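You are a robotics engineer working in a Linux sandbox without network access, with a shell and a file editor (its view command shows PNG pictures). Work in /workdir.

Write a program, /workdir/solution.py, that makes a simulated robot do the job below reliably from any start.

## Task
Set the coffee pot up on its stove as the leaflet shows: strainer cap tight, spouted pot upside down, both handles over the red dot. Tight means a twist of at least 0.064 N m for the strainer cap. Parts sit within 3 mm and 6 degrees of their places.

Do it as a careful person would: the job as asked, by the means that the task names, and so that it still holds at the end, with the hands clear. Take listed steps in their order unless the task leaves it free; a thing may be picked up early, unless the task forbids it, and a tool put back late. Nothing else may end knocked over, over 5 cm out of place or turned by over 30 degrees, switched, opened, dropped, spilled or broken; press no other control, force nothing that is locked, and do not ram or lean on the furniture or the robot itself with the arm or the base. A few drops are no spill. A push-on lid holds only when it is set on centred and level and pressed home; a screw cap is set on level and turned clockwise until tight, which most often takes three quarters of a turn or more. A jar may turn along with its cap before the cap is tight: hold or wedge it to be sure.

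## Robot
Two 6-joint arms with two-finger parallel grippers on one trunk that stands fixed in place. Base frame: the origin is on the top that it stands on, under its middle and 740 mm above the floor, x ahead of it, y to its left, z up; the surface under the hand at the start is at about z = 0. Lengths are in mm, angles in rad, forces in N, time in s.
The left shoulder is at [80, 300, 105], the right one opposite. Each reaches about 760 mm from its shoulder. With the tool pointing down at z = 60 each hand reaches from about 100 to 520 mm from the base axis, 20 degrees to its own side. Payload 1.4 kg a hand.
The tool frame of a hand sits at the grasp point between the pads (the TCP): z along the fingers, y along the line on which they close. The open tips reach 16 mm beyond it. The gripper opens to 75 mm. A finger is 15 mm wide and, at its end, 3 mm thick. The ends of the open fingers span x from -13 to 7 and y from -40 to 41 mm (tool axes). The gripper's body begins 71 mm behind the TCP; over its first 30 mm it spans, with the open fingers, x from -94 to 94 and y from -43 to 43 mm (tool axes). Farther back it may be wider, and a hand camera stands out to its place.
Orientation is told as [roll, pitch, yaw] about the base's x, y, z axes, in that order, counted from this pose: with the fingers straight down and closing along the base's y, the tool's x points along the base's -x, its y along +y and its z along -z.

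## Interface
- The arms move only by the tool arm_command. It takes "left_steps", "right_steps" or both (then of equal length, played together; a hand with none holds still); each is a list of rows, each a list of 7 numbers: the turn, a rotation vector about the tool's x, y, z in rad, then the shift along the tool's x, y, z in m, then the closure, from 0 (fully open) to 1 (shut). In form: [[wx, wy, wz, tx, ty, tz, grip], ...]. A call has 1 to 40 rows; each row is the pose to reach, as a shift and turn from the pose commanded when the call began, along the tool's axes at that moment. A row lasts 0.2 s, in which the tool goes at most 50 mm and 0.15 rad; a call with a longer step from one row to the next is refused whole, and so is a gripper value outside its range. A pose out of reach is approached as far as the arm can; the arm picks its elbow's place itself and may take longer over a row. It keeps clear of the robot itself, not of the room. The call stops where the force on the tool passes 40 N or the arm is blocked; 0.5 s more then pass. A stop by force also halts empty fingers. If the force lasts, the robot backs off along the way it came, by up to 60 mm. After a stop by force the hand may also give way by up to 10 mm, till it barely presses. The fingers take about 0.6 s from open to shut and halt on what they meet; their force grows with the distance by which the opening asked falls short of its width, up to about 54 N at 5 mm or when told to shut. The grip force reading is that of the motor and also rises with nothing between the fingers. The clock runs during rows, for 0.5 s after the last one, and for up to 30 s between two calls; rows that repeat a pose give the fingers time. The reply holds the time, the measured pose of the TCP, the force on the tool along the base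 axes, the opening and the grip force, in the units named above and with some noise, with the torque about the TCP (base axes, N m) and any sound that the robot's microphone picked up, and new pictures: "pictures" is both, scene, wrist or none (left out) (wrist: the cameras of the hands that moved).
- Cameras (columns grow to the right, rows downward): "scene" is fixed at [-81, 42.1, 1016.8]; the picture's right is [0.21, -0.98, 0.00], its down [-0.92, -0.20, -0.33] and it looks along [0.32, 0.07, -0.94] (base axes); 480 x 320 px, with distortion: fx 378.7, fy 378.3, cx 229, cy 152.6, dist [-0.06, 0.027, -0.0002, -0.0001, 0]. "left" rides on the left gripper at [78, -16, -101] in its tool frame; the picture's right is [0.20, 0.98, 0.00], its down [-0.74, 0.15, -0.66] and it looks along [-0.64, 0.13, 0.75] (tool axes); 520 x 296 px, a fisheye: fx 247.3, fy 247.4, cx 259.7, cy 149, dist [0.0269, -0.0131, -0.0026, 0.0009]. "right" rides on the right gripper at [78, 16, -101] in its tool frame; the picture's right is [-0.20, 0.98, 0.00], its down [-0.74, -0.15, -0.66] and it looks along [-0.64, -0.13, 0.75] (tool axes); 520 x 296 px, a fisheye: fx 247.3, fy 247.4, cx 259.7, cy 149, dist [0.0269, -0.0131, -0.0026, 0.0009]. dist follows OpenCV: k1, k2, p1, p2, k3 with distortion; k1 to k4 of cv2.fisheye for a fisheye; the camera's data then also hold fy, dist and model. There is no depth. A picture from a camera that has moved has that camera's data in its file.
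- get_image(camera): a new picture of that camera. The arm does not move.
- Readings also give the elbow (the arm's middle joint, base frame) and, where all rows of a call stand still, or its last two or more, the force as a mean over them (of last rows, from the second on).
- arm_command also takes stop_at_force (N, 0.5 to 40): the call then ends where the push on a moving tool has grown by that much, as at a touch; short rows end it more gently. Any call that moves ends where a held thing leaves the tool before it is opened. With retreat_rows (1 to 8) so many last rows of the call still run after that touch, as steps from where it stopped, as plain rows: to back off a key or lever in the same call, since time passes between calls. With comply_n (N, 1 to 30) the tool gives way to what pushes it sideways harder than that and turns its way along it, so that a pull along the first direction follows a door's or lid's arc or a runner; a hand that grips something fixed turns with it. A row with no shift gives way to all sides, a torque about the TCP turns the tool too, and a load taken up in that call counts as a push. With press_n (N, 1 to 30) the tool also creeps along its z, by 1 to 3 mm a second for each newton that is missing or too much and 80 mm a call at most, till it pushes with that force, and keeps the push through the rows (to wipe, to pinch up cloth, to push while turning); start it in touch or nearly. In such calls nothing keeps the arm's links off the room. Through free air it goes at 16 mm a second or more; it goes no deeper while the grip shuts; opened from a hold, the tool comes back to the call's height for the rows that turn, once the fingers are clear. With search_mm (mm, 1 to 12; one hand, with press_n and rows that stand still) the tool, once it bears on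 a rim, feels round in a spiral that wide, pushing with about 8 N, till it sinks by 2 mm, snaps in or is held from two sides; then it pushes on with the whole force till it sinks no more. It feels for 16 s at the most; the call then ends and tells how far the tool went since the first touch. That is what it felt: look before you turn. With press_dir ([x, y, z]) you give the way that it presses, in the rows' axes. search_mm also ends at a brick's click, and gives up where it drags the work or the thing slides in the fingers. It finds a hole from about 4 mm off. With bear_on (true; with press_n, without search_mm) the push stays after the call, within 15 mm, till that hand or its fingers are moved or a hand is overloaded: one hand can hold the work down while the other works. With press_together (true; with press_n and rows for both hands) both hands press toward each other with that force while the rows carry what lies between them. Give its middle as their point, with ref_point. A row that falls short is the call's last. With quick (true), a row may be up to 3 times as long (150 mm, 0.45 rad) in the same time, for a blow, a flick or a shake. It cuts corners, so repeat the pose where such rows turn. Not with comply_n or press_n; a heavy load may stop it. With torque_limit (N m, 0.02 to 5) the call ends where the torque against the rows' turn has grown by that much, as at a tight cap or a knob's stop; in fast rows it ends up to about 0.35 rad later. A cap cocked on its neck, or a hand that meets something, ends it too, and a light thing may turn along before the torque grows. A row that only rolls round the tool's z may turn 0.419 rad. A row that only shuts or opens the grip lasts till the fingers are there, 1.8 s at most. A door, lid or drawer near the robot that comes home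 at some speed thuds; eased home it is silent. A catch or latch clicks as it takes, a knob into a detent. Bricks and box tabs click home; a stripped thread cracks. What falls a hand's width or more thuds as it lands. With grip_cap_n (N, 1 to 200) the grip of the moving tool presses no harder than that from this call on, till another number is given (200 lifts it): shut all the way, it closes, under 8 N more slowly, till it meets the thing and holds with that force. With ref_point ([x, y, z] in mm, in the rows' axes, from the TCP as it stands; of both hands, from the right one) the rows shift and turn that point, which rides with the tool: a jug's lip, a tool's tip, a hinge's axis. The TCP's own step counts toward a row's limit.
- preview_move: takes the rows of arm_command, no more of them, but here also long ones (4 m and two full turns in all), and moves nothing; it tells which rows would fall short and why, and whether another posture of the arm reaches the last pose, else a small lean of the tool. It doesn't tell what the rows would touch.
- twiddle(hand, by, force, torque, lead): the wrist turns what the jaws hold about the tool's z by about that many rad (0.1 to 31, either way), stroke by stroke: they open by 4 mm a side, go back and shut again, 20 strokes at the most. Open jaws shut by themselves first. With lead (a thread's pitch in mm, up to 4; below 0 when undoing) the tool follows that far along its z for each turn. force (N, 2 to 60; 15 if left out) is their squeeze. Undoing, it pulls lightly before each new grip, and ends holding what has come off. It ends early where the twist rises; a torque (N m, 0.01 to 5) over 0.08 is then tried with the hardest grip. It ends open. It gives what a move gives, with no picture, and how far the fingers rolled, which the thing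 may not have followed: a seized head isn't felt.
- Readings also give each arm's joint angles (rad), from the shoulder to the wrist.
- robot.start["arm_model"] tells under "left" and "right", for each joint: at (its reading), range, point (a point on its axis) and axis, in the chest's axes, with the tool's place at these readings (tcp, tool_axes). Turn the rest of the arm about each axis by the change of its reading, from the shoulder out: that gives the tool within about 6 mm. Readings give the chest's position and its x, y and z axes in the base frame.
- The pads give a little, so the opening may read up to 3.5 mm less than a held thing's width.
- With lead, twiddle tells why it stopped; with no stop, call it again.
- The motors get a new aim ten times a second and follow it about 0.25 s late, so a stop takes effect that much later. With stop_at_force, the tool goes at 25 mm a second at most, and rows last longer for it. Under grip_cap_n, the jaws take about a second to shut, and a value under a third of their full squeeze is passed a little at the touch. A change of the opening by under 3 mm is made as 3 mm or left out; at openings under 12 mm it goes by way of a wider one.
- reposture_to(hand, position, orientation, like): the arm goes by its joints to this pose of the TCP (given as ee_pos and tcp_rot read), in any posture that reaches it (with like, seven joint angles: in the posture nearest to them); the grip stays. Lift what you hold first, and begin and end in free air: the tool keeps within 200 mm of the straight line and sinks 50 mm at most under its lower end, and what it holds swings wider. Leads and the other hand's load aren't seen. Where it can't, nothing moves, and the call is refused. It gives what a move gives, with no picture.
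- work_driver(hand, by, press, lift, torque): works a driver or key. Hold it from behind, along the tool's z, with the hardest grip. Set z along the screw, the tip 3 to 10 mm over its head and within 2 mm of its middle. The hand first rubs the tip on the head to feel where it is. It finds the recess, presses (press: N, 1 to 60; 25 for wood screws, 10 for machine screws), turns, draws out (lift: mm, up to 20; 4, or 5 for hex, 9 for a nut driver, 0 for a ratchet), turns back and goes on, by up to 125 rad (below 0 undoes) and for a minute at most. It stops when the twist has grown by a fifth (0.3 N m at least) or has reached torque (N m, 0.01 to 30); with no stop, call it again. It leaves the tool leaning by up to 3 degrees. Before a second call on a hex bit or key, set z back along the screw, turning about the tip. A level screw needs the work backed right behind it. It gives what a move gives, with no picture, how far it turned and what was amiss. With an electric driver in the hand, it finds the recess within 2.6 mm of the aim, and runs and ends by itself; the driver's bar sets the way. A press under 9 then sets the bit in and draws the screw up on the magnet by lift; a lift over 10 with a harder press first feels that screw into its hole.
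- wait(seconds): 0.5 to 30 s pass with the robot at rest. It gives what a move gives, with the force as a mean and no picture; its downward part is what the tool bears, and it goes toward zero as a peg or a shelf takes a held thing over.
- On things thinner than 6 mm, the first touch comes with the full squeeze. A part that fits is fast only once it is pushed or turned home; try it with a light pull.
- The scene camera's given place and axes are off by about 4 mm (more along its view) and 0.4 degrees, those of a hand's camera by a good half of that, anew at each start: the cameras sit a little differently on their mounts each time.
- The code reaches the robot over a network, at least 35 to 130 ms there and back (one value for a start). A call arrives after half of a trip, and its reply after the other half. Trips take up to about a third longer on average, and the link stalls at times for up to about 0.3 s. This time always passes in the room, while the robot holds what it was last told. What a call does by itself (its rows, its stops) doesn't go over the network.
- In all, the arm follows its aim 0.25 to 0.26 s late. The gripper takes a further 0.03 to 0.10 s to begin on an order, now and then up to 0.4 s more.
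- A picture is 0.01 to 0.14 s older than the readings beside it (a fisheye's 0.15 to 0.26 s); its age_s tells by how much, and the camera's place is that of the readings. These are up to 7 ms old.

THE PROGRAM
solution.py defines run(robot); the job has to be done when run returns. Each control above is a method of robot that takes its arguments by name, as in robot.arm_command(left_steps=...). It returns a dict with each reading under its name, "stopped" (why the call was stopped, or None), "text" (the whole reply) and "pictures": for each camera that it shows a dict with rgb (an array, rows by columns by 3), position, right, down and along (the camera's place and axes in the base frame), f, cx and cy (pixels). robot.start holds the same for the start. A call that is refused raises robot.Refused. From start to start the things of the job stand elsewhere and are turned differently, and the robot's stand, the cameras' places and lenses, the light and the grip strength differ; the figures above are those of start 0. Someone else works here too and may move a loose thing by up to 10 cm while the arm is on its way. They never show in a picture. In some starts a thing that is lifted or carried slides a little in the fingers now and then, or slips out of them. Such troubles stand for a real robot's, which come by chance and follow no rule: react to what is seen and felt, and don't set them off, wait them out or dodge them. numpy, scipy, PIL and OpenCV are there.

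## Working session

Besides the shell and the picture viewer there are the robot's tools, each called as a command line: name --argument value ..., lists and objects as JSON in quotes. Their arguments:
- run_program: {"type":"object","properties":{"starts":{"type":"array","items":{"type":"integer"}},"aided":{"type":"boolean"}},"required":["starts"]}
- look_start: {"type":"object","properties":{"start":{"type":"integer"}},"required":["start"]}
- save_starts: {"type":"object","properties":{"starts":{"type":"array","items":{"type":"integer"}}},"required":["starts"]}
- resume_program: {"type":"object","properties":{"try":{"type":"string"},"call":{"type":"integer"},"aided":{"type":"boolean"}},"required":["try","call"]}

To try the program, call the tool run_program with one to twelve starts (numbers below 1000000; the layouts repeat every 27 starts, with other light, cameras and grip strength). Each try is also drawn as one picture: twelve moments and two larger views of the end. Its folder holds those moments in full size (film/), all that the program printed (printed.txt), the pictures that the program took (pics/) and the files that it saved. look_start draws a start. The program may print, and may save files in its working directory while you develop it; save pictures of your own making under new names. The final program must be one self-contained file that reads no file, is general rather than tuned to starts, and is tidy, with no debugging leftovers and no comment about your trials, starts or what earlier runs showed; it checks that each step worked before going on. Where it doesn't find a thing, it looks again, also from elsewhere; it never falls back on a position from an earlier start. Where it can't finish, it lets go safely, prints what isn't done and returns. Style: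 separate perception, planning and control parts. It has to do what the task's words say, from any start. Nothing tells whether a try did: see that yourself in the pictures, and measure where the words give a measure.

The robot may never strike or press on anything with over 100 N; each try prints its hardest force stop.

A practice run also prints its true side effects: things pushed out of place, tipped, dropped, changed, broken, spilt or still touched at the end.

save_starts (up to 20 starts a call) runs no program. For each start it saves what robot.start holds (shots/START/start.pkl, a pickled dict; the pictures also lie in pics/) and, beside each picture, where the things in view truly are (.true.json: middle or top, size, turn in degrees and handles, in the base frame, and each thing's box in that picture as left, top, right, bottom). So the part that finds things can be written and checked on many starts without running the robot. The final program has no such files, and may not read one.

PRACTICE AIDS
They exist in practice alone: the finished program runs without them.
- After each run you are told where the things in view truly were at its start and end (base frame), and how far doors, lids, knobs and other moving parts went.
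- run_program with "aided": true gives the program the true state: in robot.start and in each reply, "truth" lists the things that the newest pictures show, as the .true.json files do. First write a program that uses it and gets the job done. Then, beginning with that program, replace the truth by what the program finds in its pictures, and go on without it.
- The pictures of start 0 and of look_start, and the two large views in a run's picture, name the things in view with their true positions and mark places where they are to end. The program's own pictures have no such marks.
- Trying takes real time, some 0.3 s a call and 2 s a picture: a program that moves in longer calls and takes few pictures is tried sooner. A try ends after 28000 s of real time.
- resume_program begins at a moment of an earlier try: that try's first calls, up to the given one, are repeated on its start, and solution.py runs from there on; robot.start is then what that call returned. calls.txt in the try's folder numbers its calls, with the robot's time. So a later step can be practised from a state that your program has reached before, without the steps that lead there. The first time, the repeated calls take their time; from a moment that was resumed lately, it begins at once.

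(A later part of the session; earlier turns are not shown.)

```bash
cd /workdir && sed -n 330,630p src/8_job.py
```

```text
    def leave_on_stove(self, name, hand):
        self.world.hand_over(name, PARTS[name].base)
        self.stack.nudge()
        self.let_go(name, hand)
        self.world.loosen(name, spread_of(1.0, 3, 0.04, 0.02))
        self.stack.settle(name)
        self.expect(hand, name)

    # --- putting down

    def put_down(self, name, hand, place):
        arm = self.crew.arms[hand]
        self.crew.travel(hand, raised(place, TransferPlanner.LIFT) @ inverse(self.world.value[name]), look=True)
        self.check_hold(hand)
        self.world.loosen(name, 2 * IN_THE_FINGERS)
        self.crew.look(hand, name)
        for height in (16, 7, -2):
            target = raised(place, height) @ inverse(self.world.value[name])
            arm.go(target, is_free=False)
            if arm.tool[2, 3] > target[2, 3] + 5:
                break
        self.drop_from_mind(name, 3)
        self.let_go(name, hand)
        if name in self.eyes.fallen or not is_upright(place):
            self.eyes.lose(name)
        else:
            self.expect(hand, name)

    def drop_from_mind(self, name, doubt):
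        """Takes a part to rest on the table, under where it was last."""
        place = self.world.pose_of(name)
        rest = resting(name, level(place)[:3, :3])
        self.world.put(name, None, pose(middle_of(name, place) * (1, 1, 0)) @ rest, on_table(doubt, 0.03 * doubt))

    def let_go(self, name, hand):
        """Opens the fingers and rises clear of the part. From a part that had fallen, they draw back first."""
        arm = self.crew.arms[hand]
        arm.set_opening(PARTS[name].width + 6, 4)
        arm.set_opening(FULL_OPENING, 2)
        if name in self.eyes.fallen:
            arm.go(backed_off(arm.tool, 45))
        self.rise(hand)

    def rise(self, hand):
        """Goes straight up, as far as the arm can, until the fingers are over all that is near them."""
        arm, space = self.crew.arms[hand], self.crew.space(hand)
        tops = [solid.outline()[:, 2].max() for name in self.world.things() if name not in self.world.with_riders(hand)
                for solid in self.eyes.solids_of(name) if norm(solid.frame[:2, 3] - arm.tool[:2, 3]) < 70]
        heights = np.linspace(max(max(tops, default=0) + 12 - space.lowest_point(arm.tool), 5), 0, 8)
        height = next((height for height in heights if space.joints(raised(arm.tool, height)) is not None), 0)
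        arm.go(raised(arm.tool, height), look=True)


# ======================================================================================
# The job: screwing the cap down
# ======================================================================================

THREAD_ANGLE = 2 * pi * THREAD_LENGTH / THREAD_PITCH
LONG_STEP, SHORT_STEP, LAST_BIT = 0.3, 0.08, 0.22
TIGHT = 0.1


class Screwing:
    """Turns the cap in strokes. Pressing down keeps basket and boiler from turning along.

    Long strokes with a light press run the cap down the thread. Under the full press the fingers
    creep down the cap toward the basket, so it is drawn tight in a short stroke from a fresh grip,
    until the twist stands TIGHT (N m) above what the free thread and the joints' friction gave.
    """

    def __init__(self, handling):
        self.handling, self.crew, self.world, self.stack = handling, handling.crew, handling.world, handling.stack
        self.turned = 0.0
        self.free_twists = [0.06]

    def hold(self, stroke, angle):
        """The pose of the tool round the cap, at an angle from the stroke's start."""
        return pose(self.world.pose_of("cap")[:3, 3] + (0, 0, 0.7)) @ hold_on("cap", stroke.start - angle, stroke.lean)

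    def tighten(self, setbacks):
        stroke = plan_stroke(self.crew.eyes, self.crew.nearest_hand("cap"), setbacks)
        hand, arm = stroke.hand, self.crew.arms[stroke.hand]
        self.turned = THREAD_ANGLE * self.stack.cap_sunk / THREAD_LENGTH
        self.crew.park(other_hand(hand))
        self.crew.travel(hand, raised(self.hold(stroke, 0), 25), look=True)
        self.look(hand)
        arm.go(self.hold(stroke, 0), look=True)
        for _ in range(int(1.5 * THREAD_ANGLE / stroke.span) + 7):
            self.look(hand)
            self.grip(stroke)
            angle = self.run_down(stroke) if self.turned < THREAD_ANGLE - LAST_BIT - 0.1 else self.draw_tight(stroke)
            self.release(stroke)
            if self.stack.is_cap_tight:
                break
            arm.follow([self.hold(stroke, back) for back in np.linspace(angle, 0, 16)], CARRYING, look=True)
        self.handling.rise(hand)
        self.world.loosen("cap", spread_of(0, 2, 0, 0))
        self.look(hand)
        if not self.stack.is_cap_tight:
            raise Trouble("the cap does not come tight")

    def look(self, hand):
        """Checks the count of the turns against how far the cap is seen to have sunk."""
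        self.handling.expect(hand, "cap")
        gap = self.stack.miss_of("cap")[2, 3]
        if abs(gap) > 1.4:
            self.stack.is_cap_tight = self.stack.is_cap_tight and gap < 0
            self.stack.cap_sunk = np.clip(self.stack.cap_sunk - gap, 0, THREAD_LENGTH)
            self.turned = THREAD_ANGLE * self.stack.cap_sunk / THREAD_LENGTH

    def grip(self, stroke):
        arm, width = self.crew.arms[stroke.hand], PARTS["cap"].width
        self.handling.home_in(stroke.hand, partial(self.hold, stroke, 0), "cap")
        arm.set_opening(width + 6, 2)
        arm.set_opening(width - 10, 4)
        if abs(arm.opening - width) > 4.5:
            raise Trouble("the fingers did not close on the cap")

    def release(self, stroke):
        self.crew.arms[stroke.hand].relax()
        self.crew.arms[stroke.hand].set_opening(FULL_OPENING, 4)
        self.world.loosen("cap", spread_of(0.1, 0.6, 0.002, 0))
        self.world.loosen("boiler", spread_of(0.8, 0.1, 0.004, 0.05))

    def run_down(self, stroke):
        """One stroke along the free thread. Returns its angle."""
        span = min(stroke.span, THREAD_ANGLE - LAST_BIT - self.turned)
        steps = self.turn(stroke, np.linspace(0, span, int(span / LONG_STEP) + 2), LIGHT_PRESS)
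        self.free_twists += [twist for angle, twist in steps if angle < SHORTEST_STROKE]
        return span

    def draw_tight(self, stroke):
        """One short stroke past the thread's end, at which the twist has to be high. Returns its angle."""
        angles, twists = zip(*self.turn(stroke, np.arange(0, SHORTEST_STROKE, SHORT_STEP), FULL_PRESS))
        # Half a turn beyond the thread's end, the basket can only have turned along with a tight cap.
        self.stack.is_cap_tight = (np.mean(twists[-3:]) > np.median(self.free_twists) + TIGHT
                                   or self.turned > THREAD_ANGLE + pi)
        return angles[-1]

    def turn(self, stroke, angles, push):
        """Turns the gripped cap from angle to angle. Yields each with the twist there."""
        arm, axis = self.crew.arms[stroke.hand], pose(self.world.pose_of("cap")[:3, 3])
        gripped = inverse(axis) @ arm.tool
        for start, end in zip(angles, angles[1:]):
            twist = arm.press_along([axis @ upright(z=-THREAD_PITCH * angle / (2 * pi), yaw=-angle) @ gripped
                                     for angle in np.linspace(start, end, 2 + int((end - start) / 0.07))], push)
            self.count(end - start)
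            yield end, twist

    def count(self, angle):
        self.turned += angle
        sunk = THREAD_LENGTH * min(self.turned / THREAD_ANGLE, 1)
        self.world.value["cap"][2, 3] -= sunk - self.stack.cap_sunk
        self.stack.cap_sunk = sunk


# ======================================================================================
# The job: its steps
# ======================================================================================

ATTEMPTS = 8

Step = namedtuple("Step", "words is_done do")


class Job:
    def __init__(self, robot):
        self.crew = Crew(robot)
        self.world, self.eyes, self.stack = self.crew.world, self.crew.eyes, Stack(self.crew.world)
        self.survey, self.handling = Survey(self.crew), Handling(self.crew, self.stack)
        self.screwing = Screwing(self.handling)
        self.setbacks = 0
        self.straight = set()

    def place(self, name):
        """Brings a part until it is in place; the handles have to be the truer the fewer tries it took."""
        if name in CANS and self.world.is_loose(name):
            self.survey.make_out_handle(name)
        for degrees in (3, 3, 4, 4.5):
            if self.stack.is_in_place(name, degrees):
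                return
            self.straight.discard(name)
            self.handling.bring(name, self.setbacks)
        if not self.stack.is_in_place(name, 5):
            raise Trouble(f"the {name} does not sit in its place")

    def is_cap_on(self):
        return self.stack.is_on("cap") and (self.stack.cap_sunk > 1 or self.stack.is_seated("cap"))

    def place_cap(self):
        self.stack.cap_sunk, self.stack.is_cap_tight = 0.0, False
        self.place("cap")

    def tighten_cap(self):
        self.straight.clear()
        self.screwing.tighten(self.setbacks)

    def straighten(self, name):
        """Sees afresh where a can's handle points, and sets the can on anew if it is off."""
        self.world.loosen(name, spread_of(0, 0, 0, 0.04))
        self.survey.make_out_handle(name, radians(0.6))
        if self.stack.is_in_place(name, min(3 + self.setbacks / 2, 5)):
            self.straight.add(name)
        else:
            self.handling.bring(name, self.setbacks)

    def finish(self):
        """Straightens the pot. If the boiler has gone astray under it, the pot comes off again."""
        self.straighten("pot")
        is_astray = self.stack.off_axis() > 2.9 or self.stack.off_dot("boiler") > radians(5.3)
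        if "pot" in self.straight and is_astray and self.setbacks < 3:
            self.handling.stand_aside("pot", self.setbacks)
            self.straight.clear()

    def toppled(self):
        return [name for name in PARTS if self.world.is_loose(name) and not is_upright(self.world.pose_of(name))]

    def right_toppled(self):
        name = self.toppled()[0]
        self.eyes.fallen.add(name)
        self.handling.stand_aside(name, self.setbacks // 2)

    def steps(self):
        def placing(words, name):
            return Step(words, partial(self.stack.is_seated, name), partial(self.place, name))

        return [Step("every part upright", lambda: not self.toppled(), self.right_toppled),
                placing("the burner in its ring", "burner"),
                placing("the boiler on the posts", "boiler"),
                placing("the basket in the boiler", "basket"),
                Step("the cap on the basket", self.is_cap_on, self.place_cap),
                Step("the cap tight", lambda: self.stack.is_cap_tight, self.tighten_cap),
                Step("the boiler's handle over the dot", lambda: "boiler" in self.straight, partial(self.straighten, "boiler")),
                placing("the pot on top", "pot"),
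                Step("the pot's handle over the dot", lambda: "pot" in self.straight, self.finish)]

    def open_steps(self):
        return [step for step in self.steps() if not step.is_done()]

    def free_hands(self):
        """Puts down what a hand holds, and brings both hands up from the things."""
        for hand, arm in self.crew.arms.items():
            name = self.world.held_by(hand)
            if name and self.handling.is_holding(hand):
                self.handling.rise(hand)
                self.handling.put_down(name, hand, spot_for_held(self.eyes, hand))
            elif name:
                self.handling.drop_from_mind(name, 40)
                self.eyes.lose(name)
            if arm.closure > 0:
                arm.relax()
                arm.set_opening(FULL_OPENING, 4)
            if self.crew.space(hand).clearance(arm.tool) < ROUTE_MARGIN + 3:
                self.handling.rise(hand)

    def work(self):
        """Does the first step that is open, again and again. After a setback it first frees the
        hands and finds what is lost."""
        attempts = Counter()
        while self.open_steps() and max(attempts.values(), default=0) < ATTEMPTS:
            words = "looking"
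            try:
                self.free_hands()
                self.survey.complete()
                for step in self.open_steps()[:1]:
                    words, self.setbacks = step.words, attempts[step.words]
                    checkpoint(self, words)
                    attempts[words] += 1
                    step.do()
                self.stack.settle()
            except (Trouble, np.linalg.LinAlgError) as trouble:
                print("Setback:", trouble)
                attempts["looking"] += words == "looking"
                if isinstance(trouble, Missing) and self.world.parent.get(trouble.name) not in HANDS:
                    self.eyes.lose(trouble.name)

    def run(self):
        self.survey.scan_scene(self.crew.robot.start["pictures"])
        self.work()
        if self.open_steps():
            print("Not done:", "; ".join(step.words for step in self.open_steps()))
        try:
            self.free_hands()
            for hand in HANDS:
                self.crew.park(hand)
        except Trouble as trouble:
            print("The hands may not be clear:", trouble)


def run(robot):
    Job(robot).run()
```

```bash
cd /workdir && cat dev_tail.py; cat t_e.py; cat pl.sh; ls; ls runs 2>/dev/null | tail -5
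```

```text
# ---------------------------------------------------------------- development harness
import pickle as _pk, traceback as _tb, copy as _cp, sys as _sys
np.set_printoptions(precision=2, suppress=True, linewidth=200)
import io as _io
_OUT = _io.StringIO(); _print = print
def print(*a, **k): _print(*a, **k, file=_OUT)
_LOG = []; _S = {'n': 0, 'truth': {}}
def _truth(t):
    n = t['name'].split()[-1]; a = np.radians(t['yaw']); o = {'boiler': -30, 'pot': -14.5, 'stove': -21.5}.get(n, 0)
    return n, np.array([t['centre'][0] + o * cos(a), t['centre'][1] + o * sin(a), t['foot_top_z'][0], t['yaw'], t['tilt']])
def _where():
    f = _sys._getframe(2); out = []
    while f:
        if isinstance(f.f_locals.get('self'), (Job, Survey, Handling, Screwing)) and f.f_code.co_name[0] != '_': out.append(f.f_code.co_name)
        f = f.f_back
    return '<'.join(out[:3])
class _Robot:
    def __init__(s, r): s.r = r; s.start = r.start; s.Refused = r.Refused
    def __getattr__(s, name):
        def call(**k):
            try: o = getattr(s.r, name)(**k)
            except s.Refused as x: print('#%d REFUSED' % _S['n'], name, x); raise
            _S['n'] += 1
            e = {'n': _S['n'], 'call': name, 'args': k, 'where': _where(), 'reply': {a: b for a, b in o.items() if a not in ('pictures', 'arm_model')}}
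            if o.get('pictures'):
                e['pics'] = {c: {**p, 'rgb': cv2.imencode('.png', np.asarray(p['rgb']))[1].tobytes()} for c, p in o['pictures'].items()}
            if 'job' in _S: e['cmd'] = {h: a.commanded for h, a in _S['job'].crew.arms.items()}
            _LOG.append(e)
            if o.get('truth'): _S['truth'] = dict(_truth(t) for t in o['truth'] if 'foot_top_z' in t)
            txt = o.get('text', '')
            snd = [l for l in txt.splitlines() if 'sound' in l.lower() or 'heard' in l.lower()]
            if o.get('stopped') or snd: print('#%d' % _S['n'], 'STOP/SOUND', o.get('stopped'), snd, e['where'])
            return o
        return call
_SKIP = ('robot', 'eyes', 'world', 'lag', 'reply', 'crew', 'arms', 'survey', 'handling', 'screwing', 'last_picture', 'stack', 'search')
def _objects(job):
    o = {'job': job, 'world': job.world, 'eyes': job.eyes, 'survey': job.survey, 'handling': job.handling, 'screwing': job.screwing, 'crew': job.crew, 'stack': job.stack}
    for h, a in job.crew.arms.items(): o[h] = a; o[h + ' lag'] = a.lag
    return o
def checkpoint(_, label, **more):
    more = {k: (tuple(v) if isinstance(v, tuple) else v) for k, v in more.items()}
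    print('#%d checkpoint' % _S['n'], label, *(['%s lean %.2f merit %.0f' % (more['transfer'][1], to_polar('left', more['transfer'][2])[4], more['transfer'][0])] if 'transfer' in more else []))
    _LOG.append({'n': _S['n'], 'call': 'checkpoint', 'label': label, 'more': more, 'fixtures': [(f.frame, f.half, f.is_round) for f in _S['job'].eyes.fixtures],
                 'state': _cp.deepcopy({n: {k: v for k, v in o.__dict__.items() if k not in _SKIP and k != 'fixtures'} for n, o in _objects(_S['job']).items()})})
def restore(job, path, n):
    e = [e for e in _pk.load(open(path, 'rb')) if e['call'] == 'checkpoint' and e['n'] == n][-1]; _S['n'] = n
    for name, o in _objects(job).items(): o.__dict__.update(e['state'].get(name, {}))
    for a in job.crew.arms.values(): a.reply = {}
    job.eyes.fixtures = [Solid(*f) for f in e['fixtures']]
    return e
_fit0, _look0, _init0, _follow0, _press0 = Eyes.fit, Crew.look, Job.__init__, Arm.follow, Arm.press_along
def _fit(s, name, *a, **k):
    f = _fit0(s, name, *a, **k)
    if f: _S.setdefault('fits', []).append('%s %.2f/%d/%.0f' % (name[:3], f.support, len(f.slopes), f.surprise))
    return f
def _look(s, hand, *first):
    _S['fits'] = []; w = s.world
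    before = _cp.deepcopy(w.__dict__)
    r = _look0(s, hand, *first)
    _LOG.append({'n': _S['n'], 'call': 'look', 'hand': hand, 'first': first, 'before': before, 'after': _cp.deepcopy({k_: v for k_, v in w.__dict__.items() if k_ != 'covariance'}), 'opening': dict(s.eyes.opening), 'leaflet': s.eyes.leaflet, 'seen': r, 'confirmed': set(s.eyes.confirmed)})
    extra = ''; T = _S['truth']
    for name in first[:1]:
        if name in PARTS and PARTS[name].base in w.things() and w.parent[name] is not None:
            m = _S['job'].stack.miss_of(name)
            if norm(m[:2, 3]) < 25:
                extra = ' MISS %s y%.1f t%.1f' % (m[:3, 3].round(1), np.degrees(yaw_of(m)) * THINGS[name].has_yaw, np.degrees(-m[2, 0] if name == 'boiler' else tilt_of(m))); b = PARTS[name].base
                if name in T and b in T and 'stove' in T:
                    extra += ' true %s y%.0f t%.0f' % ((rot_z(-radians(T['stove'][3])) @ (T[name][:3] - T[b][:3]) - (0, 0, PARTS[name].seat)).round(1), wrap(radians(T[name][3] - T['stove'][3])) * 57.3 * THINGS[name].has_yaw, T[name][4])
    print('#%d %s %s %s |' % (_S['n'], _where().replace('expect<', '').split('<')[0], hand[0], ','.join(first)), ' '.join(_S['fits']), ('NOT SEEN %s' % (set(first) - r)) if set(first) - r else '', extra)
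    return r
def _init(s, robot): _init0(s, robot); _S['job'] = s
def _follow(s, tools, *a, **k):
    q = s.world.joints_at(s.hand, tools[-1]); r = _follow0(s, tools, *a, **k)
    if _VERBOSE: print('#%d   move %s' % (_S['n'], s.hand[0]), 'to', tools[-1][:3, 3].round(0), 'err', (s.tool[:3, 3] - tools[-1][:3, 3]).round(1), 'dq', ((s.joints - q) * 1000).round(0), 'w%.1f' % s.opening)
    return r
def _press(s, tools, push):
    r = _press0(s, tools, push); J = jacobian(s.hand, s.joints); J[:3] /= 1000
    W = np.linalg.solve(J.T, JOINT_STIFFNESS * (s.joints - joints_for(s.hand, s.commanded) - s.lag.expected(0)))
    print('#%d   press twist %.2f lag-twist %.2f F' % (_S['n'], r, W[5]), s.reply[s.hand + '_wrist_force'], 'err', (s.tool[:3, 3] - tools[-1][:3, 3]).round(1))
    return r
Eyes.fit, Crew.look, Job.__init__, Arm.follow, Arm.press_along = _fit, _look, _init, _follow, _press
_tinit = Trouble.__init__
def _trouble(s, *a):
    Exception.__init__(s, *a); print('#%d TROUBLE' % _S['n'], a, '<'.join(f.name for f in _tb.extract_stack()[::-1][1:7]))
Trouble.__init__ = _trouble
_VERBOSE = False
_run0 = run
def run(robot):
    try: (globals().get('experiment') or _run0)(_Robot(robot))
    except Exception: print(_tb.format_exc())
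    finally:
        try:
            T = _S['truth']; T.update(_truth(t) for t in robot.get_image(camera='scene').get('truth') or [] if 'foot_top_z' in t)
            if 'stove' in T: print('FINAL', ' '.join('%s %.1f/%.0f/y%.0f/t%.0f' % (n[:3], norm(T[n][:2] - T['stove'][:2]), T[n][2], wrap(radians(T[n][3] - T['stove'][3])) * 57.3 * THINGS[n].has_yaw, T[n][4]) for n in PARTS if n in T), 'calls', _S['n'])
        except Exception as x: print('nofinal', x)
        print('END', [s.words for s in _S['job'].open_steps()][:1] if 'job' in _S else ''); open('log.txt', 'w').write(_OUT.getvalue())
        _pk.dump(_LOG, open('log.pkl', 'wb'))
        _print('END', [s.words for s in _S['job'].open_steps()][:1] if 'job' in _S else '', _OUT.getvalue().count('TROUBLE'), 'troubles', 'CRASH' * ('Traceback' in _OUT.getvalue()))
# per-edge support: python3 t_e.py name RUN_START:n,n ...
exec(open('lg.py').read().split("if __name__")[0])
name=sys.argv[1]
for a in sys.argv[2:]:
    r,ns=a.split(':'); L=load(r)
    for n in map(int,ns.split(',')):
        w,e,h,p=rebuild(L,n,'before'); f=e.fit_in_place(h,p,name)
        if f is None: print(r,n,None); continue
        o=e.outline_of(name,p,f.pose); px,nm,sl=o.trace(p,f.pose); off,st=o.steps(p,px,nm,3); m,ok=nearest_edges(off,st)
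        print(r,n,'sup %.2f d%.0f'%(f.support,norm(f.pose[:3,3])),' | '.join('g%d n%d found %d met %d med %.1f step %.1f'%(g,(o.groups==g).sum(),ok[o.groups==g].sum(),(abs(m[o.groups==g])<.8).sum(),np.median(m[(o.groups==g)&ok]) if ((o.groups==g)&ok).any() else 9,np.median(st[o.groups==g].max(1))) for g in np.unique(o.groups)))
#!/bin/bash
# pl.sh RUN_START from to : print log lines
r=${1%%_*}; s=${1##*_}; d=$(printf "/workdir/runs/%03d_start%s" $r $s); f=$d/log.txt; [ -f $f ] || f=$d/printed.txt
awk -v a=$2 -v b=$3 '{ if ($1 ~ /^#/) n=substr($1,2)+0; if (n>=a && n<=b && NF) print }' $f | sed 's/look_at_work/law/; s/  */ /g' | cut -c1-${4:-170}
ba.py
ba0.py
ba5.pkl
build.sh
cstat.py
dev_tail.py
dry.sh
dv.py
e1.py
e10.py
e11.py
e12.py
e2.py
e3.py
e4.py
e5.py
e6.py
e7.py
e8.py
e9.py
ed.py
fall.py
fing.py
fitkin.py
keep.pkl
kin.py
lg.py
lib.py
mg.py
p1.py
p2.py
p3.py
p4.py
p5.py
pics
pl.sh
plot.py
pv.py
runs
sc.py
shots
sm.py
solution.py
src
src_021
src_026
src_027
src_029
src_029b
src_031
src_032
src_036
src_039
src_040
start0
survey_head.py
t_21.py
t_40.py
t_a.py
t_arm.py
t_b.py
t_bg.py
t_can.py
t_can0.py
t_det.py
t_drops.py
t_dry.py
t_e.py
t_err.py
t_fall.py
t_fall2.py
t_fin.py
t_foot.py
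t_foot2.py
t_foot3.py
t_h.py
t_k.py
t_keep.py
t_keep2.py
t_keep3.py
t_keep4.py
t_keep5.py
t_lag.py
t_lat.py
t_ly.py
t_mast.py
t_mount.py
t_o8.py
t_out.py
t_plan.py
t_r2.py
t_right.py
t_s49.py
t_s50.py
t_scr.py
t_scr2.py
t_scr3.py
t_scr4.py
t_sl.py
t_slide.py
t_slip.py
t_stop.py
t_trk.py
t_v.py
t_w49.py
t_way.py
t_wb.py
t_wick.py
t_z.py
v
vis.py
zoom.py
041_start40
041_start42
041_start46
041_start47
041_start62
```

```bash
cd /workdir && cat src/6_planning.py
```

```text
# ======================================================================================
# Planning
# ======================================================================================

JOINT_MARGIN = 0.04
ROUTE_MARGIN = 12.0
SLIDING_ROOM = 10.0
LEANS = (-0.6, -0.45, -0.3, -0.15, 0.0, 0.12, 0.25, 0.38, 0.52, 0.68, 0.85)
MOST_LEAN = 1.1
TURNS = np.arange(36) * 2 * pi / 36

# hold: the tool's pose in the part's frame. goal: where the part goes. opening: of the fingers on the way in.
Transfer = namedtuple("Transfer", "merit hand hold goal opening")


def stance(position, yaw, lean, bank=0.0):
    """A pose of the tool. With lean, the camera's side is lower and the fingers point ahead."""
    return pose(position, rot_z(yaw) @ rot_y(-lean) @ rot_x(bank) @ DOWN)


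def points_down(tool):
    return -tool[2, 2] > cos(MOST_LEAN)


def to_polar(hand, tool):
    """Swing, radius, height, yaw from the radius, lean and bank, round the arm's foot."""
    x, y, z = tool[:3, 3] - FOOT[hand]
    axes, swing = tool[:3, :3] @ DOWN, atan2(y, x)
    return np.array([swing, hypot(x, y), z, wrap(atan2(axes[1, 0], axes[0, 0]) - swing),
                     asin(axes[2, 0]), atan2(axes[2, 1], axes[2, 2])])


def from_polar(hand, polar):
    swing, radius, z, yaw, lean, bank = polar
    return stance(FOOT[hand] + (radius * cos(swing), radius * sin(swing), z), swing + yaw, lean, bank)


def backed_off(tool, distance):
    return tool @ pose((0, 0, -distance))


def straight_line(start, end, step=6.0):
    """Poses from one to another, without the first."""
    twist = to_twist(inverse(start) @ end)
    count = int(max(norm(twist[:3]), 150 * norm(twist[3:])) / step) + 1
    return [start @ from_twist(twist * k / count) for k in range(1, count + 1)]


def hold_on(name, turn, lean):
    """The tool's pose in the frame of a part that it holds."""
    part = PARTS[name]
    height = part.tip_height + part.depth * cos(lean) + 5.5 * abs(sin(lean))
    return stance((0, 0, height), turn, lean) @ pose((-1, 0, part.depth - 15.5))


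class Space:
    """What one arm, with what it holds, has to keep clear of."""

    def __init__(self, eyes, hand, opening=None, without=()):
        world = self.world = eyes.world
        self.hand, self.barred = hand, eyes.barred[hand]
        self.fingers = finger_balls(eyes.opening[hand] if opening is None else opening)
        held = [name for name in world.with_riders(hand)[1:] if name not in without]
        self.load = np.vstack([np.zeros((0, 3))] + [solid.placed(world.relative(name, hand)[0]).outline()
                                                    for name in held for solid in THINGS[name].solids])
        self.load = np.vstack([self.load, self.load - SLIDING_ROOM * world.pose_of(hand)[2, :3]])
        things = eyes.obstacles((*held, *without))
        self.solids = SolidSet(things + eyes.fixtures)
        self.berths = np.array([0] * len(things) + [5 if solid in ARM_STANDS else 12 for solid in eyes.fixtures])[:, None]
        self.other_arm = None

    def mind_other_arm(self, eyes):
        self.other_arm = eyes.balls_of(other_hand(self.hand))
        return self

    def joints(self, tool, margin=JOINT_MARGIN):
        q = self.world.joints_at(self.hand, tool)
        return q if is_in_range(q, margin) else None

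    def clearance(self, tool, over_table=True):
        """The least gap at a pose of the tool, in mm; far below zero if the arm cannot get there."""
        q = self.joints(tool)
        if q is None:
            return -1000.0
        balls = arm_balls(self.hand, q, self.fingers, tool)
        balls = np.vstack([balls, np.column_stack([carry(tool, self.load), np.zeros(len(self.load))])])
        moving, hand = balls[2:], balls[13:]
        gaps = [(self.solids.distances(moving[:, :3]) - self.berths - moving[:, 3]).min(), body_gap(self.hand, q),
                *(100 * norm(q - barred) - 25 for barred in self.barred)]
        if len(self.load):
            gaps.append(ball_gap(balls[:7], balls[-len(self.load):]) - 10)
        if over_table:
            gaps.append((hand[:, 2] - hand[:, 3]).min())
        if self.other_arm is not None:
            gaps.append(ball_gap(moving, self.other_arm) - 20)
        return min(gaps)

    def lowest_point(self, tool):
        return carry(tool, np.vstack([self.load, self.fingers[:, :3]]))[:, 2].min()

    def route(self, start, end, margin=ROUTE_MARGIN):
        """Poses of the tool that lead from one pose to another, keeping a held part about level."""
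        if self.joints(end, 0.01) is None:
            raise NoWay(f"a pose is out of the {self.hand} arm's reach")
        return Router(self, start, end, margin).route()

    def has_route(self, start, end):
        try:
            return bool(self.route(start, end, ROUTE_MARGIN / 2))
        except NoWay:
            return False


class Router:
    """Finds a way between two poses of the tool, in polar terms round the arm's foot."""

    SCALE = np.array([300, 1, 1, 110, 150, 150])

    def __init__(self, space, start, end, margin):
        self.space, self.margin = space, margin
        self.tool_at = partial(from_polar, space.hand)
        self.ends = np.array([to_polar(space.hand, start), to_polar(space.hand, end)])
        self.end_gaps = np.array([max(space.clearance(start), -25), max(space.clearance(end), 0)]) - 1
        self.hang = max(tool[2, 3] - space.lowest_point(tool) for tool in (start, end))

    def is_clear(self, polar):
        """Near the ends it may be as tight as it is there."""
        allowed = (self.end_gaps + norm((self.ends - polar) * self.SCALE) / 8).min()
        return self.space.clearance(self.tool_at(polar)) >= min(allowed, self.margin)

    def between(self, start, end):
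        return np.linspace(start, end, int(norm((end - start) * self.SCALE) / 12) + 2)[1:]

    def is_open(self, start, end):
        polars = self.between(start, end)[:-1]
        return all(self.is_clear(polars[k]) for k in sorted(range(len(polars)), key=lambda k: (k + 2) % 4))

    def above(self, polar, floor, tilt):
        """The pose raised until all that hangs from the hand is over a height, tilted, and drawn into reach."""
        candidates = [polar + (0, shift, max(floor + self.hang - polar[2], 30 * tilt), 0, tilt, 0)
                      for shift in (0, -15, 15, -30, 30, -45, 50, -60, -80, -100, -130)]
        return next(filter(self.is_clear, candidates), None)

    def plain_ways(self):
        """Straight where it is near or high; else over the loose things. Tilted a little, the hand gets higher."""
        start, end = self.ends
        if norm(self.tool_at(start)[:3, 3] - self.tool_at(end)[:3, 3]) < 70 or self.ends[:, 2].min() - self.hang > 80:
            yield [start, end]
        for tilt, floor in itertools.product((0, 0.15, 0.3, 0.45), (82, 110, 150, 60, 200)):
            first, last = self.above(start, floor, tilt), self.above(end, floor, tilt)
            if first is not None and last is not None:
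                yield [start, first, last, end]
                for share in (0.3, 0.7):
                    middle = self.above(first + share * (last - first) + (0, 30, 0, 0, 0, 0), floor, 0.15)
                    if middle is not None:
                        yield [start, first, middle, last, end]

    def random_way(self):
        """Grows a tree from each end toward random poses until the two meet."""
        random = np.random.default_rng(0)
        spread = np.array([0.3, 0, 0, 0.6, 0 if len(self.space.load) else 0.4, 0])
        trees = [[[end]] for end in self.ends]
        for count in range(900):
            goal = self.ends[0] + (self.ends[1] - self.ends[0]) * random.uniform(size=6) + random.normal(size=6) * spread
            goal[1:3] = random.uniform(110, 560), random.uniform(15, 200) + self.hang
            goal[4] += random.uniform(-0.05, 0.45)
            first = self.grow(trees[count % 2], goal, 8)
            second = self.grow(trees[1 - count % 2], first[-1], 100)
            if np.allclose(first[-1], second[-1]):
                return self.shortened((first + second[-2::-1])[::-1 if count % 2 else 1])
        raise NoWay(f"the {self.space.hand} arm finds no clear way")

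    def grow(self, tree, goal, steps):
        """Lengthens the branch that ends nearest to a pose toward it, and returns that branch."""
        branch = tree[norm((np.array([branch[-1] for branch in tree]) - goal) * self.SCALE).argmin()]
        for polar in itertools.takewhile(self.is_clear, self.between(branch[-1], goal)[:steps]):
            branch = branch + [polar]
            tree.append(branch)
        return branch

    def shortened(self, stops):
        kept, k = [stops[0]], 0
        while k < len(stops) - 1:
            k = next(j for j in range(len(stops) - 1, k, -1) if j == k + 1 or self.is_open(stops[k], stops[j]))
            kept.append(stops[k])
        return kept

    def route(self):
        stops = next((way for way in self.plain_ways() if all(map(self.is_open, way, way[1:]))), None)
        stops = stops or self.random_way()
        return [self.tool_at(polar) for start, end in zip(stops, stops[1:]) for polar in self.between(start, end)]


def other_hand(hand):
    return HANDS[hand == HANDS[0]]


def hands_near(point):
    return sorted(HANDS, key=lambda hand: norm(point - FOOT[hand]))


def parking_place(space, swing):
    """A high pose, swung outward by about an angle."""
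    poses = [from_polar(space.hand, (-MIRROR[space.hand] * turn, radius, 235, 0, 0.5, 0))
             for turn in swing + np.array([0, 0.4, -0.4, 0.8, -0.8, -1.2]) for radius in (235, 205)]
    return max(poses, key=lambda tool: min(space.clearance(tool), 26))


def best_view(space, point, margin, turn=0.0, distances=(105, 140, 190, 250)):
    """A pose from which the hand's camera sees a point from above, yawed by about an angle from the radius."""
    swing = to_polar(space.hand, pose(point))[0]
    choices = itertools.product(np.arange(-4, 5) * 0.4, (-0.25, 0.0, 0.2, 0.4, 0.6, 0.75), distances, (0.3, 0))

    def cost(choice):
        yaw, lean, distance, offset = choice
        return abs(yaw - turn) + 2 * abs(lean) + distance / 100 + 2 * (0.3 - offset)

    for yaw, lean, distance, offset in sorted(choices, key=cost):
        tool = stance(point, swing + yaw, lean) @ pose((offset * distance, 0, -distance))
        if tool[2, 3] > 100 and space.joints(tool, 0.1) is not None and space.clearance(tool) > margin:
            return tool
    return None


class Search:
    """Keeps track of where on the table a missing thing may still be."""

    def __init__(self, eyes):
        self.eyes = eyes
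        self.is_table = np.zeros(len(TABLE_SPOTS), bool)
        self.chances, self.signs = np.ones(len(TABLE_SPOTS)), np.zeros(len(TABLE_SPOTS))

    def note(self, picture, signs):
        """Takes in where a picture shows bare table, and where it shows faint signs of a missing thing."""
        is_bare = self.eyes.map_table(picture)
        self.is_table |= is_bare
        self.chances[is_bare] *= 0.1
        for score, spot in signs:
            self.signs = np.maximum(self.signs, score * (norm(TABLE_SPOTS - spot) < 35))

    @staticmethod
    def blurred(values):
        grid = values.reshape(len(set(TABLE_SPOTS[:, 0])), -1).astype(float)
        return cv2.GaussianBlur(grid, (0, 0), 2.5).ravel()

    def next_spot(self):
        """The likeliest spot, which from then on counts as searched."""
        is_free = SolidSet(self.eyes.obstacles(()) + self.eyes.fixtures).distances(TABLE_SPOTS).min(0) > 20
        is_near_table = np.minimum(self.blurred(self.is_table) / 0.1 + 1e-4, 1)
        liking = np.exp(12 * self.signs - norm(TABLE_SPOTS - self.eyes.lost_at) / 250)
        chances = self.chances * is_free * is_near_table * liking
        spot = TABLE_SPOTS[np.argmax(chances * self.blurred(chances))]
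        is_searched = norm(TABLE_SPOTS - spot) < 75
        self.chances[is_searched] *= 0.1
        self.signs[is_searched] = 0
        return spot


def free_spots(eyes, name):
    """Places on the table with room for a part, those between the arms first."""
    solids = SolidSet(eyes.obstacles(eyes.world.with_riders(name)) + eyes.fixtures)
    spots = lattice(range(140, 361, 20), range(-380, 381, 20), [10])
    room = solids.distances(spots).min(0)
    chosen = []
    for k in np.argsort(norm(spots - (240, 0, 10)) - 3 * np.minimum(room, 110)):
        if room[k] > 55 and all(norm(spots[k] - spot) > 70 for spot in chosen) and eyes.is_on_table(spots[k], 25):
            chosen.append(spots[k])
    return [upright(x, y) for x, y, _ in chosen]


def spots_near(eyes, name):
    here = eyes.world.pose_of(name)[:3, 3]
    return sorted(free_spots(eyes, name), key=lambda spot: norm(spot[:3, 3] - here))[:12]


def spot_for_held(eyes, hand):
    """A roomy place near by to which a hand can take what it holds or, failing that, the one under it."""
    world, space = eyes.world, Space(eyes, hand).mind_other_arm(eyes)
    name = world.held_by(hand)
    here, hanging = world.pose_of(name), DOWN @ world.value[name][:3, :3]
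    rest = resting(name, np.eye(3) if points_down(world.value[name]) else hanging)
    yaw = yaw_of(here @ inverse(rest))

    def tools(place):
        return [raised(place, height) @ inverse(world.value[name]) for height in (TransferPlanner.LIFT, 0, 60)]

    def room(place):
        return min(space.clearance(tool, over_table=False) for tool in tools(place))

    for spot in spots_near(eyes, name):
        places = (spot @ upright(yaw=yaw + turn) @ rest for turn in sorted(wrap(TURNS), key=abs))
        place = next((place for place in places if room(place) > 18), None)
        if place is not None and space.has_route(world.pose_of(hand), tools(place)[0]):
            return place
    below = upright(*here[:2, 3], 0, yaw) @ rest
    if room(below) < -2 or not eyes.is_on_table(below[:3, 3], -30):
        raise Trouble(f"there is no room to put the {name} down")
    return below


def level(place):
    """The pose without its tilt, where that is slight."""
    return upright(*place[:3, 3], yaw_of(place)) if is_upright(place) else place


class Stack:
    """Where the parts belong, and whether they are there."""

    # Screwing the cap takes the boiler along a little, so it is set on that much the other way.
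    HEAD_START = radians(3.5)
    COVERS = {"burner": "boiler", "boiler": "pot", "basket": "cap", "cap": "pot"}

    def __init__(self, world):
        self.world = world
        self.cap_sunk = 0.0
        self.is_cap_tight = False

    def height_of(self, name):
        return PARTS[name].seat - self.cap_sunk * (name == "cap")

    def height_over_table(self, name):
        return self.height_of(name) + self.height_over_table(PARTS[name].base) if name in PARTS else 0.0

    def seat_of(self, name):
        """Where a part belongs: on the axis of what carries it, turned as the stove is."""
        yaw = yaw_of(self.world.pose_of("stove")) + self.HEAD_START * (name == "boiler" and not self.cap_sunk)
        x, y, _ = carry(self.world.pose_of(PARTS[name].base), (0, 0, self.height_of(name)))
        return upright(x, y, self.height_over_table(name), yaw)

    def miss_of(self, name):
        """The pose of a part's foot, seen from its seat."""
        return inverse(self.seat_of(name)) @ self.world.pose_of(name)

    def is_on(self, name):
        return name in PARTS and self.world.parent.get(name) == PARTS[name].base

    def is_seated(self, name):
        """Whether a part rests on its seat. One that is covered was seen to do so before."""
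        if not self.is_on(name) or self.is_on(self.COVERS.get(name)):
            return self.is_on(name)
        miss = self.miss_of(name)
        return norm(miss[:2, 3]) < 2.8 and miss[2, 3] < 2.0 and tilt_of(miss) < radians(3.5)

    def off_axis(self):
        """How far the boiler, or a part on it, is from the stove's axis."""
        return max(norm(self.world.relative(name, "stove")[0][:2, 3]) for name in self.world.with_riders("boiler"))

    def off_dot(self, name):
        return abs(yaw_of(self.world.relative(name, "stove")[0]))

    def is_in_place(self, name, degrees):
        """Whether a part is seated, with its handle so near to its aim and the boiler's load near the stove's axis."""
        if not self.is_seated(name) or not THINGS[name].has_yaw:
            return self.is_seated(name)
        return (abs(yaw_of(self.miss_of(name))) < radians(degrees) and self.off_dot(name) < radians(5)
                and (name == "pot" or self.off_axis() < 0.7 * degrees))

    def settle(self, released=None):
        """Takes in that the seated parts, and those that were just let go, rest on their seats."""
        for name in PARTS:
            if name == released or (name, released) == ("basket", "cap"):
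                self.world.rest(name, self.height_of(name), PARTS[name].play)
            elif self.is_seated(name):
                self.world.rest(name, self.height_of(name), 3 * PARTS[name].play)

    def nudge(self, strength=1.0):
        """Takes in that the boiler may have been touched."""
        if self.is_on("boiler"):
            self.world.loosen("boiler", strength * spread_of(0.5, 0.1, 0.008, 0.015))

    def is_boiler_upset(self):
        return self.is_on("boiler") and not self.is_seated("boiler")


class TransferPlanner:
    """Chooses the hand and the hold with which a part goes from its place to another.

    After setbacks it varies its choice, the more so the more there were.
    """

    HOVER, LIFT = 75.0, 25.0

    def __init__(self, eyes, name, setbacks, opening):
        self.random, self.setbacks = np.random.default_rng(setbacks), setbacks
        self.whims = {key: self.random.uniform(0, 1.5 * setbacks) for key in (*HANDS, *LEANS, *range(1, 13))}
        self.world, self.name, self.part = eyes.world, name, PARTS[name]
        self.eyes, self.moving, self.opening = eyes, eyes.world.with_riders(name), opening
        self.wide = {hand: Space(eyes, hand, opening, self.moving) for hand in HANDS}
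        self.narrow = {hand: Space(eyes, hand, self.part.width + 4, self.moving) for hand in HANDS}
        self.holds = self.own_holds()

    def own_holds(self):
        """The holds that leave the part's handle and spout free, with a merit each."""
        solids = THINGS[self.name].solids
        holds = {}
        for k, lean in itertools.product(range(len(TURNS)), LEANS):
            hold = hold_on(self.name, TURNS[k], lean)
            gap = 20.0
            if THINGS[self.name].has_yaw:
                balls = np.vstack([finger_balls(self.part.width), palm_balls("left"), palm_balls("right")])
                gap = (SolidSet(solids[1:]).distances(carry(hold, balls[:, :3])) - balls[:, 3]).min()
            if gap > 7:
                off = abs(lean - self.part.lean)
                holds[k, lean] = min(gap, 16) / 2 - 10 * off - 12 * off ** 2
        return holds

    def merit_of(self, space, tools, least, enough):
        """Grows with the room round the hand and to the joints' ends; None if there is too little."""
        joints = [space.joints(tool, 2 * JOINT_MARGIN) for tool in tools]
        if any(q is None for q in joints):
            return None
        gap = min(space.clearance(tool, over_table=False) for tool in tools)
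        palm = carry(tools[0], palm_balls(space.hand)[:, :3])[:, 2] - palm_balls(space.hand)[:, 3]
        slack = min(min((q - JOINT_LOW).min(), (JOINT_HIGH - q).min()) for q in joints)
        if gap < least or palm.min() < 8:
            return None
        return 8 * (min(gap, enough) - least) / (enough - least) + 20 * min(slack, 0.25)

    def in_the_open(self, hand, tool):
        return self.merit_of(self.wide[hand], [tool, backed_off(tool, self.HOVER), raised(tool, self.LIFT)], 4, 20)

    def on_stove(self, hand, tool):
        least, enough = (-6, 3) if self.name == "burner" else (-3, 1)
        return self.merit_of(self.narrow[hand], [raised(tool, 2), raised(tool, self.part.entry + 14)], least, enough)

    def liking(self, hand, k, lean):
        return self.holds.get((k, lean), -50) / 2 + self.whims[hand] + self.whims[lean] + self.whims[1 + k // 3]

    def options(self, place, judge):
        """The merit of each hand and hold with the part at a place."""
        merits = {(hand, k, lean): judge(hand, place @ hold_on(self.name, TURNS[k], lean))
                  for hand in HANDS if norm(place[:2, 3] - FOOT[hand][:2]) < 680 for k, lean in self.holds}
        return {key: merit + self.liking(*key) for key, merit in merits.items() if merit is not None}

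    def best(self, picks, drops, goal):
        """The best transfer that both ends allow. A round part may arrive turned."""
        best = None
        for (hand, k, lean), merit in picks.items():
            for j in [k] if THINGS[self.name].has_yaw else range(len(TURNS)):
                if (hand, j, lean) in drops and (best is None or merit + drops[hand, j, lean] > best.merit):
                    best = Transfer(merit + drops[hand, j, lean], hand, hold_on(self.name, TURNS[k], lean),
                                    goal @ upright(yaw=TURNS[j] - TURNS[k]), self.opening)
        return best

    def has_room(self, place):
        points = np.vstack([solid.placed(place).outline() for solid in THINGS[self.name].solids])
        return self.wide[HANDS[0]].solids.distances(points).min() > 18

    def plan(self, goal):
        """A transfer to the goal or, if no hand can do that in one go, to a spot on the way.

        On the way there a poor hold matters less. Returns the transfer, or None, and whether it leads to the goal.
        """
        picks = self.options(level(self.world.pose_of(self.name)), self.in_the_open)
        drops = self.options(goal, self.on_stove)
        direct = self.best(picks, drops, goal)
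        if not picks or (direct is not None and direct.merit > 23):
            return direct, True
        best = (direct.merit + 4, direct, True) if direct else (-np.inf, None, False)
        for spot in free_spots(self.eyes, self.name)[:14]:
            at_spot = {(hand, k, lean): self.in_the_open(hand, spot @ hold_on(self.name, TURNS[k], lean))
                       for hand, lean in {key[::2] for key in (*picks, *drops)} for k in range(len(TURNS))}
            for turn in range(0, len(TURNS), 2 if THINGS[self.name].has_yaw else len(TURNS)):
                if not self.has_room(spot @ upright(yaw=TURNS[turn])):
                    continue
                there = {(hand, (k - turn) % len(TURNS), lean): merit + self.liking(hand, (k - turn) % len(TURNS), lean)
                         for (hand, k, lean), merit in at_spot.items() if merit is not None}
                first, second = self.best(picks, there, spot @ upright(yaw=TURNS[turn])), self.best(there, drops, goal)
                merit = min(first.merit + 8, second.merit) if first and second else -np.inf
                if merit > best[0]:
                    best = (merit, first, False)
            if best[0] > 27:
                break
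        return best[1:]


class AsidePlanner(TransferPlanner):
    """Plans a move that stands a part on a free spot, however it rests now.

    Where the hand cannot turn it that far, the part is laid where it can be stood up next time.
    """

    def tilts(self):
        """Tilts about the fingers' closing line with which the part may be let go: it stands, rocks upright, or lies."""
        is_flat = THINGS[self.name].height < 0.6 * self.part.width
        return ([0], [0.25], [0.65], [pi / 2], [1.75]) if is_flat else ([0], [0.25], [pi / 2], [1.9, 1.25])

    def own_holds(self):
        """Holds from all sides in which the fingers touch only the part's round wall, with a merit each."""
        thing, holds = THINGS[self.name], []
        whole, closed = SolidSet(thing.solids), finger_balls(self.part.width)
        juts_out = [norm(solid.outline()[:, :2]).max() > self.part.width / 2 + 3 for solid in thing.solids]
        on_the_way = np.vstack([finger_balls(self.opening) - (0, 0, back, 0) for back in (0, 10, 22)]
                               + [palm_balls(hand) for hand in HANDS])
        changes = [(0, 0)] + [(lower, 11 - self.part.depth) for lower in (0, 11, 22, 33)]
        for turn, lean, (lower, deeper) in itertools.product(TURNS, np.arange(-15, 16) * 0.2, changes):
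            hold = raised(hold_on(self.name, turn, lean), -lower) @ pose((0, 0, deeper))
            if 8 < carry(hold, (0, 0, 5))[2] < thing.height + 4:
                extras = whole.distances(carry(hold, closed[:, :3]))[juts_out] - closed[:, 3]
                gap = min(extras.min(initial=8), (whole.distances(carry(hold, on_the_way[:, :3])) - on_the_way[:, 3]).min())
                if gap > 2.5:
                    holds.append((hold, gap + (4 * deeper - lower) / 8 + self.random.uniform(0, 2 * self.setbacks)))
        return holds

    def merit_at(self, hand, tool):
        """The merit of a pose of the open hand over the table; 0 if it cannot be taken."""
        if not points_down(tool) or abs(tool[2, 1]) > 0.6 or self.wide[hand].lowest_point(tool) < 4:
            return 0.0
        return max((self.in_the_open(hand, tool) or -9) + 9 - 12 * abs(tool[2, 1]) - 4 * tool[2, 0] ** 2, 0.0)

    def picks(self, place, holds):
        for (hold, liking), hand in itertools.product(holds, HANDS):
            merit = self.merit_at(hand, place @ hold)
            if merit:
                yield Transfer(merit + liking + self.whims[hand], hand, hold, None, self.opening)

    def can_be_stood_up(self, place):
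        """Whether a part there can be taken in a hold that leans forward once the part stands."""
        holds = [(hold, 0) for hold, _ in self.holds if points_down(hold) and hold[2, 0] < 0]
        return any(pick.merit > 15 for pick in self.picks(place, holds))

    def tilted(self, hold, tilt):
        return resting(self.name, cv2.Rodrigues(tilt * hold[:3, 1])[0])

    def goals(self, pick, tilt, spots):
        """Places at which a hand can let the part go with a tilt."""
        rest, lying = self.tilted(pick.hold, tilt), self.tilted(pick.hold, np.sign(tilt) * pi / 2)
        for spot, yaw in itertools.product(spots, (0, 0.5, -0.5, 1, -1, 1.5, -1.5, 1.9, -1.9)):
            turned = spot @ upright(yaw=yaw - to_polar(pick.hand, spot @ rest @ pick.hold)[3])
            if (self.merit_at(pick.hand, turned @ rest @ pick.hold) > 12 and self.has_room(turned @ rest)
                    and (abs(tilt) < 1 or self.can_be_stood_up(turned @ lying))):
                yield turned @ rest

    def plan(self, _=None):
        picks = sorted(self.picks(level(self.world.pose_of(self.name)), self.holds), key=lambda pick: -pick.merit)
        spots = spots_near(self.eyes, self.name)
        for tilts in self.tilts():
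            moves = ((pick, sign * tilt) for pick in picks for tilt in tilts for sign in (1, -1)[:1 + (tilt > 0)]
                     if points_down(self.tilted(pick.hold, sign * tilt) @ pick.hold))
            for pick, tilt in itertools.islice(moves, 16):
                for goal in self.goals(pick, tilt, spots):
                    return pick._replace(goal=goal), False
        return None, False


def plan_transfer(planner, eyes, name, setbacks, goal=None):
    """Plans with the fingers wide open or, where there is no room for that, just wide enough."""
    for opening in (FULL_OPENING, PARTS[name].width + 10):
        transfer, is_direct = planner(eyes, name, setbacks, opening).plan(goal)
        if transfer is not None:
            return transfer, is_direct
    raise Trouble(f"no hand can move the {name} to where it has to go")


# A clockwise stroke round the cap: the hand, its lean, the hold's first yaw, and how far it turns.
Stroke = namedtuple("Stroke", "merit hand lean start span")
SHORTEST_STROKE = 0.62


def can_press(space, tool):
    """Whether the open hand has room at a pose and over it, and the arm can be told to press there."""
    q = space.joints(tool, 0.12)
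    if q is None or min(space.clearance(tool), space.clearance(raised(tool, 25))) < 7:
        return False
    command = q + press_offset(space.hand, q, FULL_PRESS)
    return is_in_range(command, 0.06) and body_gap(space.hand, command) > 12


def plan_stroke(eyes, preferred, setbacks):
    """The longest stroke that a hand can make, with a liking for one hand and for a slight lean."""
    place, random = pose(eyes.world.pose_of("cap")[:3, 3]), np.random.default_rng(setbacks)
    strokes = []
    for hand, lean in itertools.product(HANDS, [lean for lean in LEANS if lean > 0]):
        space = Space(eyes, hand, FULL_OPENING, ["cap"])
        is_free = [can_press(space, place @ hold_on("cap", yaw, lean)) for yaw in TURNS]
        liking = 4 * (hand == preferred) - 15 * abs(lean - 0.25) + random.uniform(0, 3 * setbacks)
        for first in range(len(TURNS)):
            longest = max(17 - 2 * setbacks, 6)
            count = next((n for n in range(longest) if not is_free[first - n]), longest)
            span = (count - 1) * TURNS[1]
            if span > SHORTEST_STROKE:
                off_middle = abs(space.joints(place @ hold_on("cap", TURNS[first - count // 2], lean))[5])
                strokes.append(Stroke(count - off_middle + liking, hand, lean, TURNS[first], span))
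    if not strokes:
        raise Trouble("no hand can turn the cap")
    return max(strokes, key=lambda stroke: stroke.merit)
```

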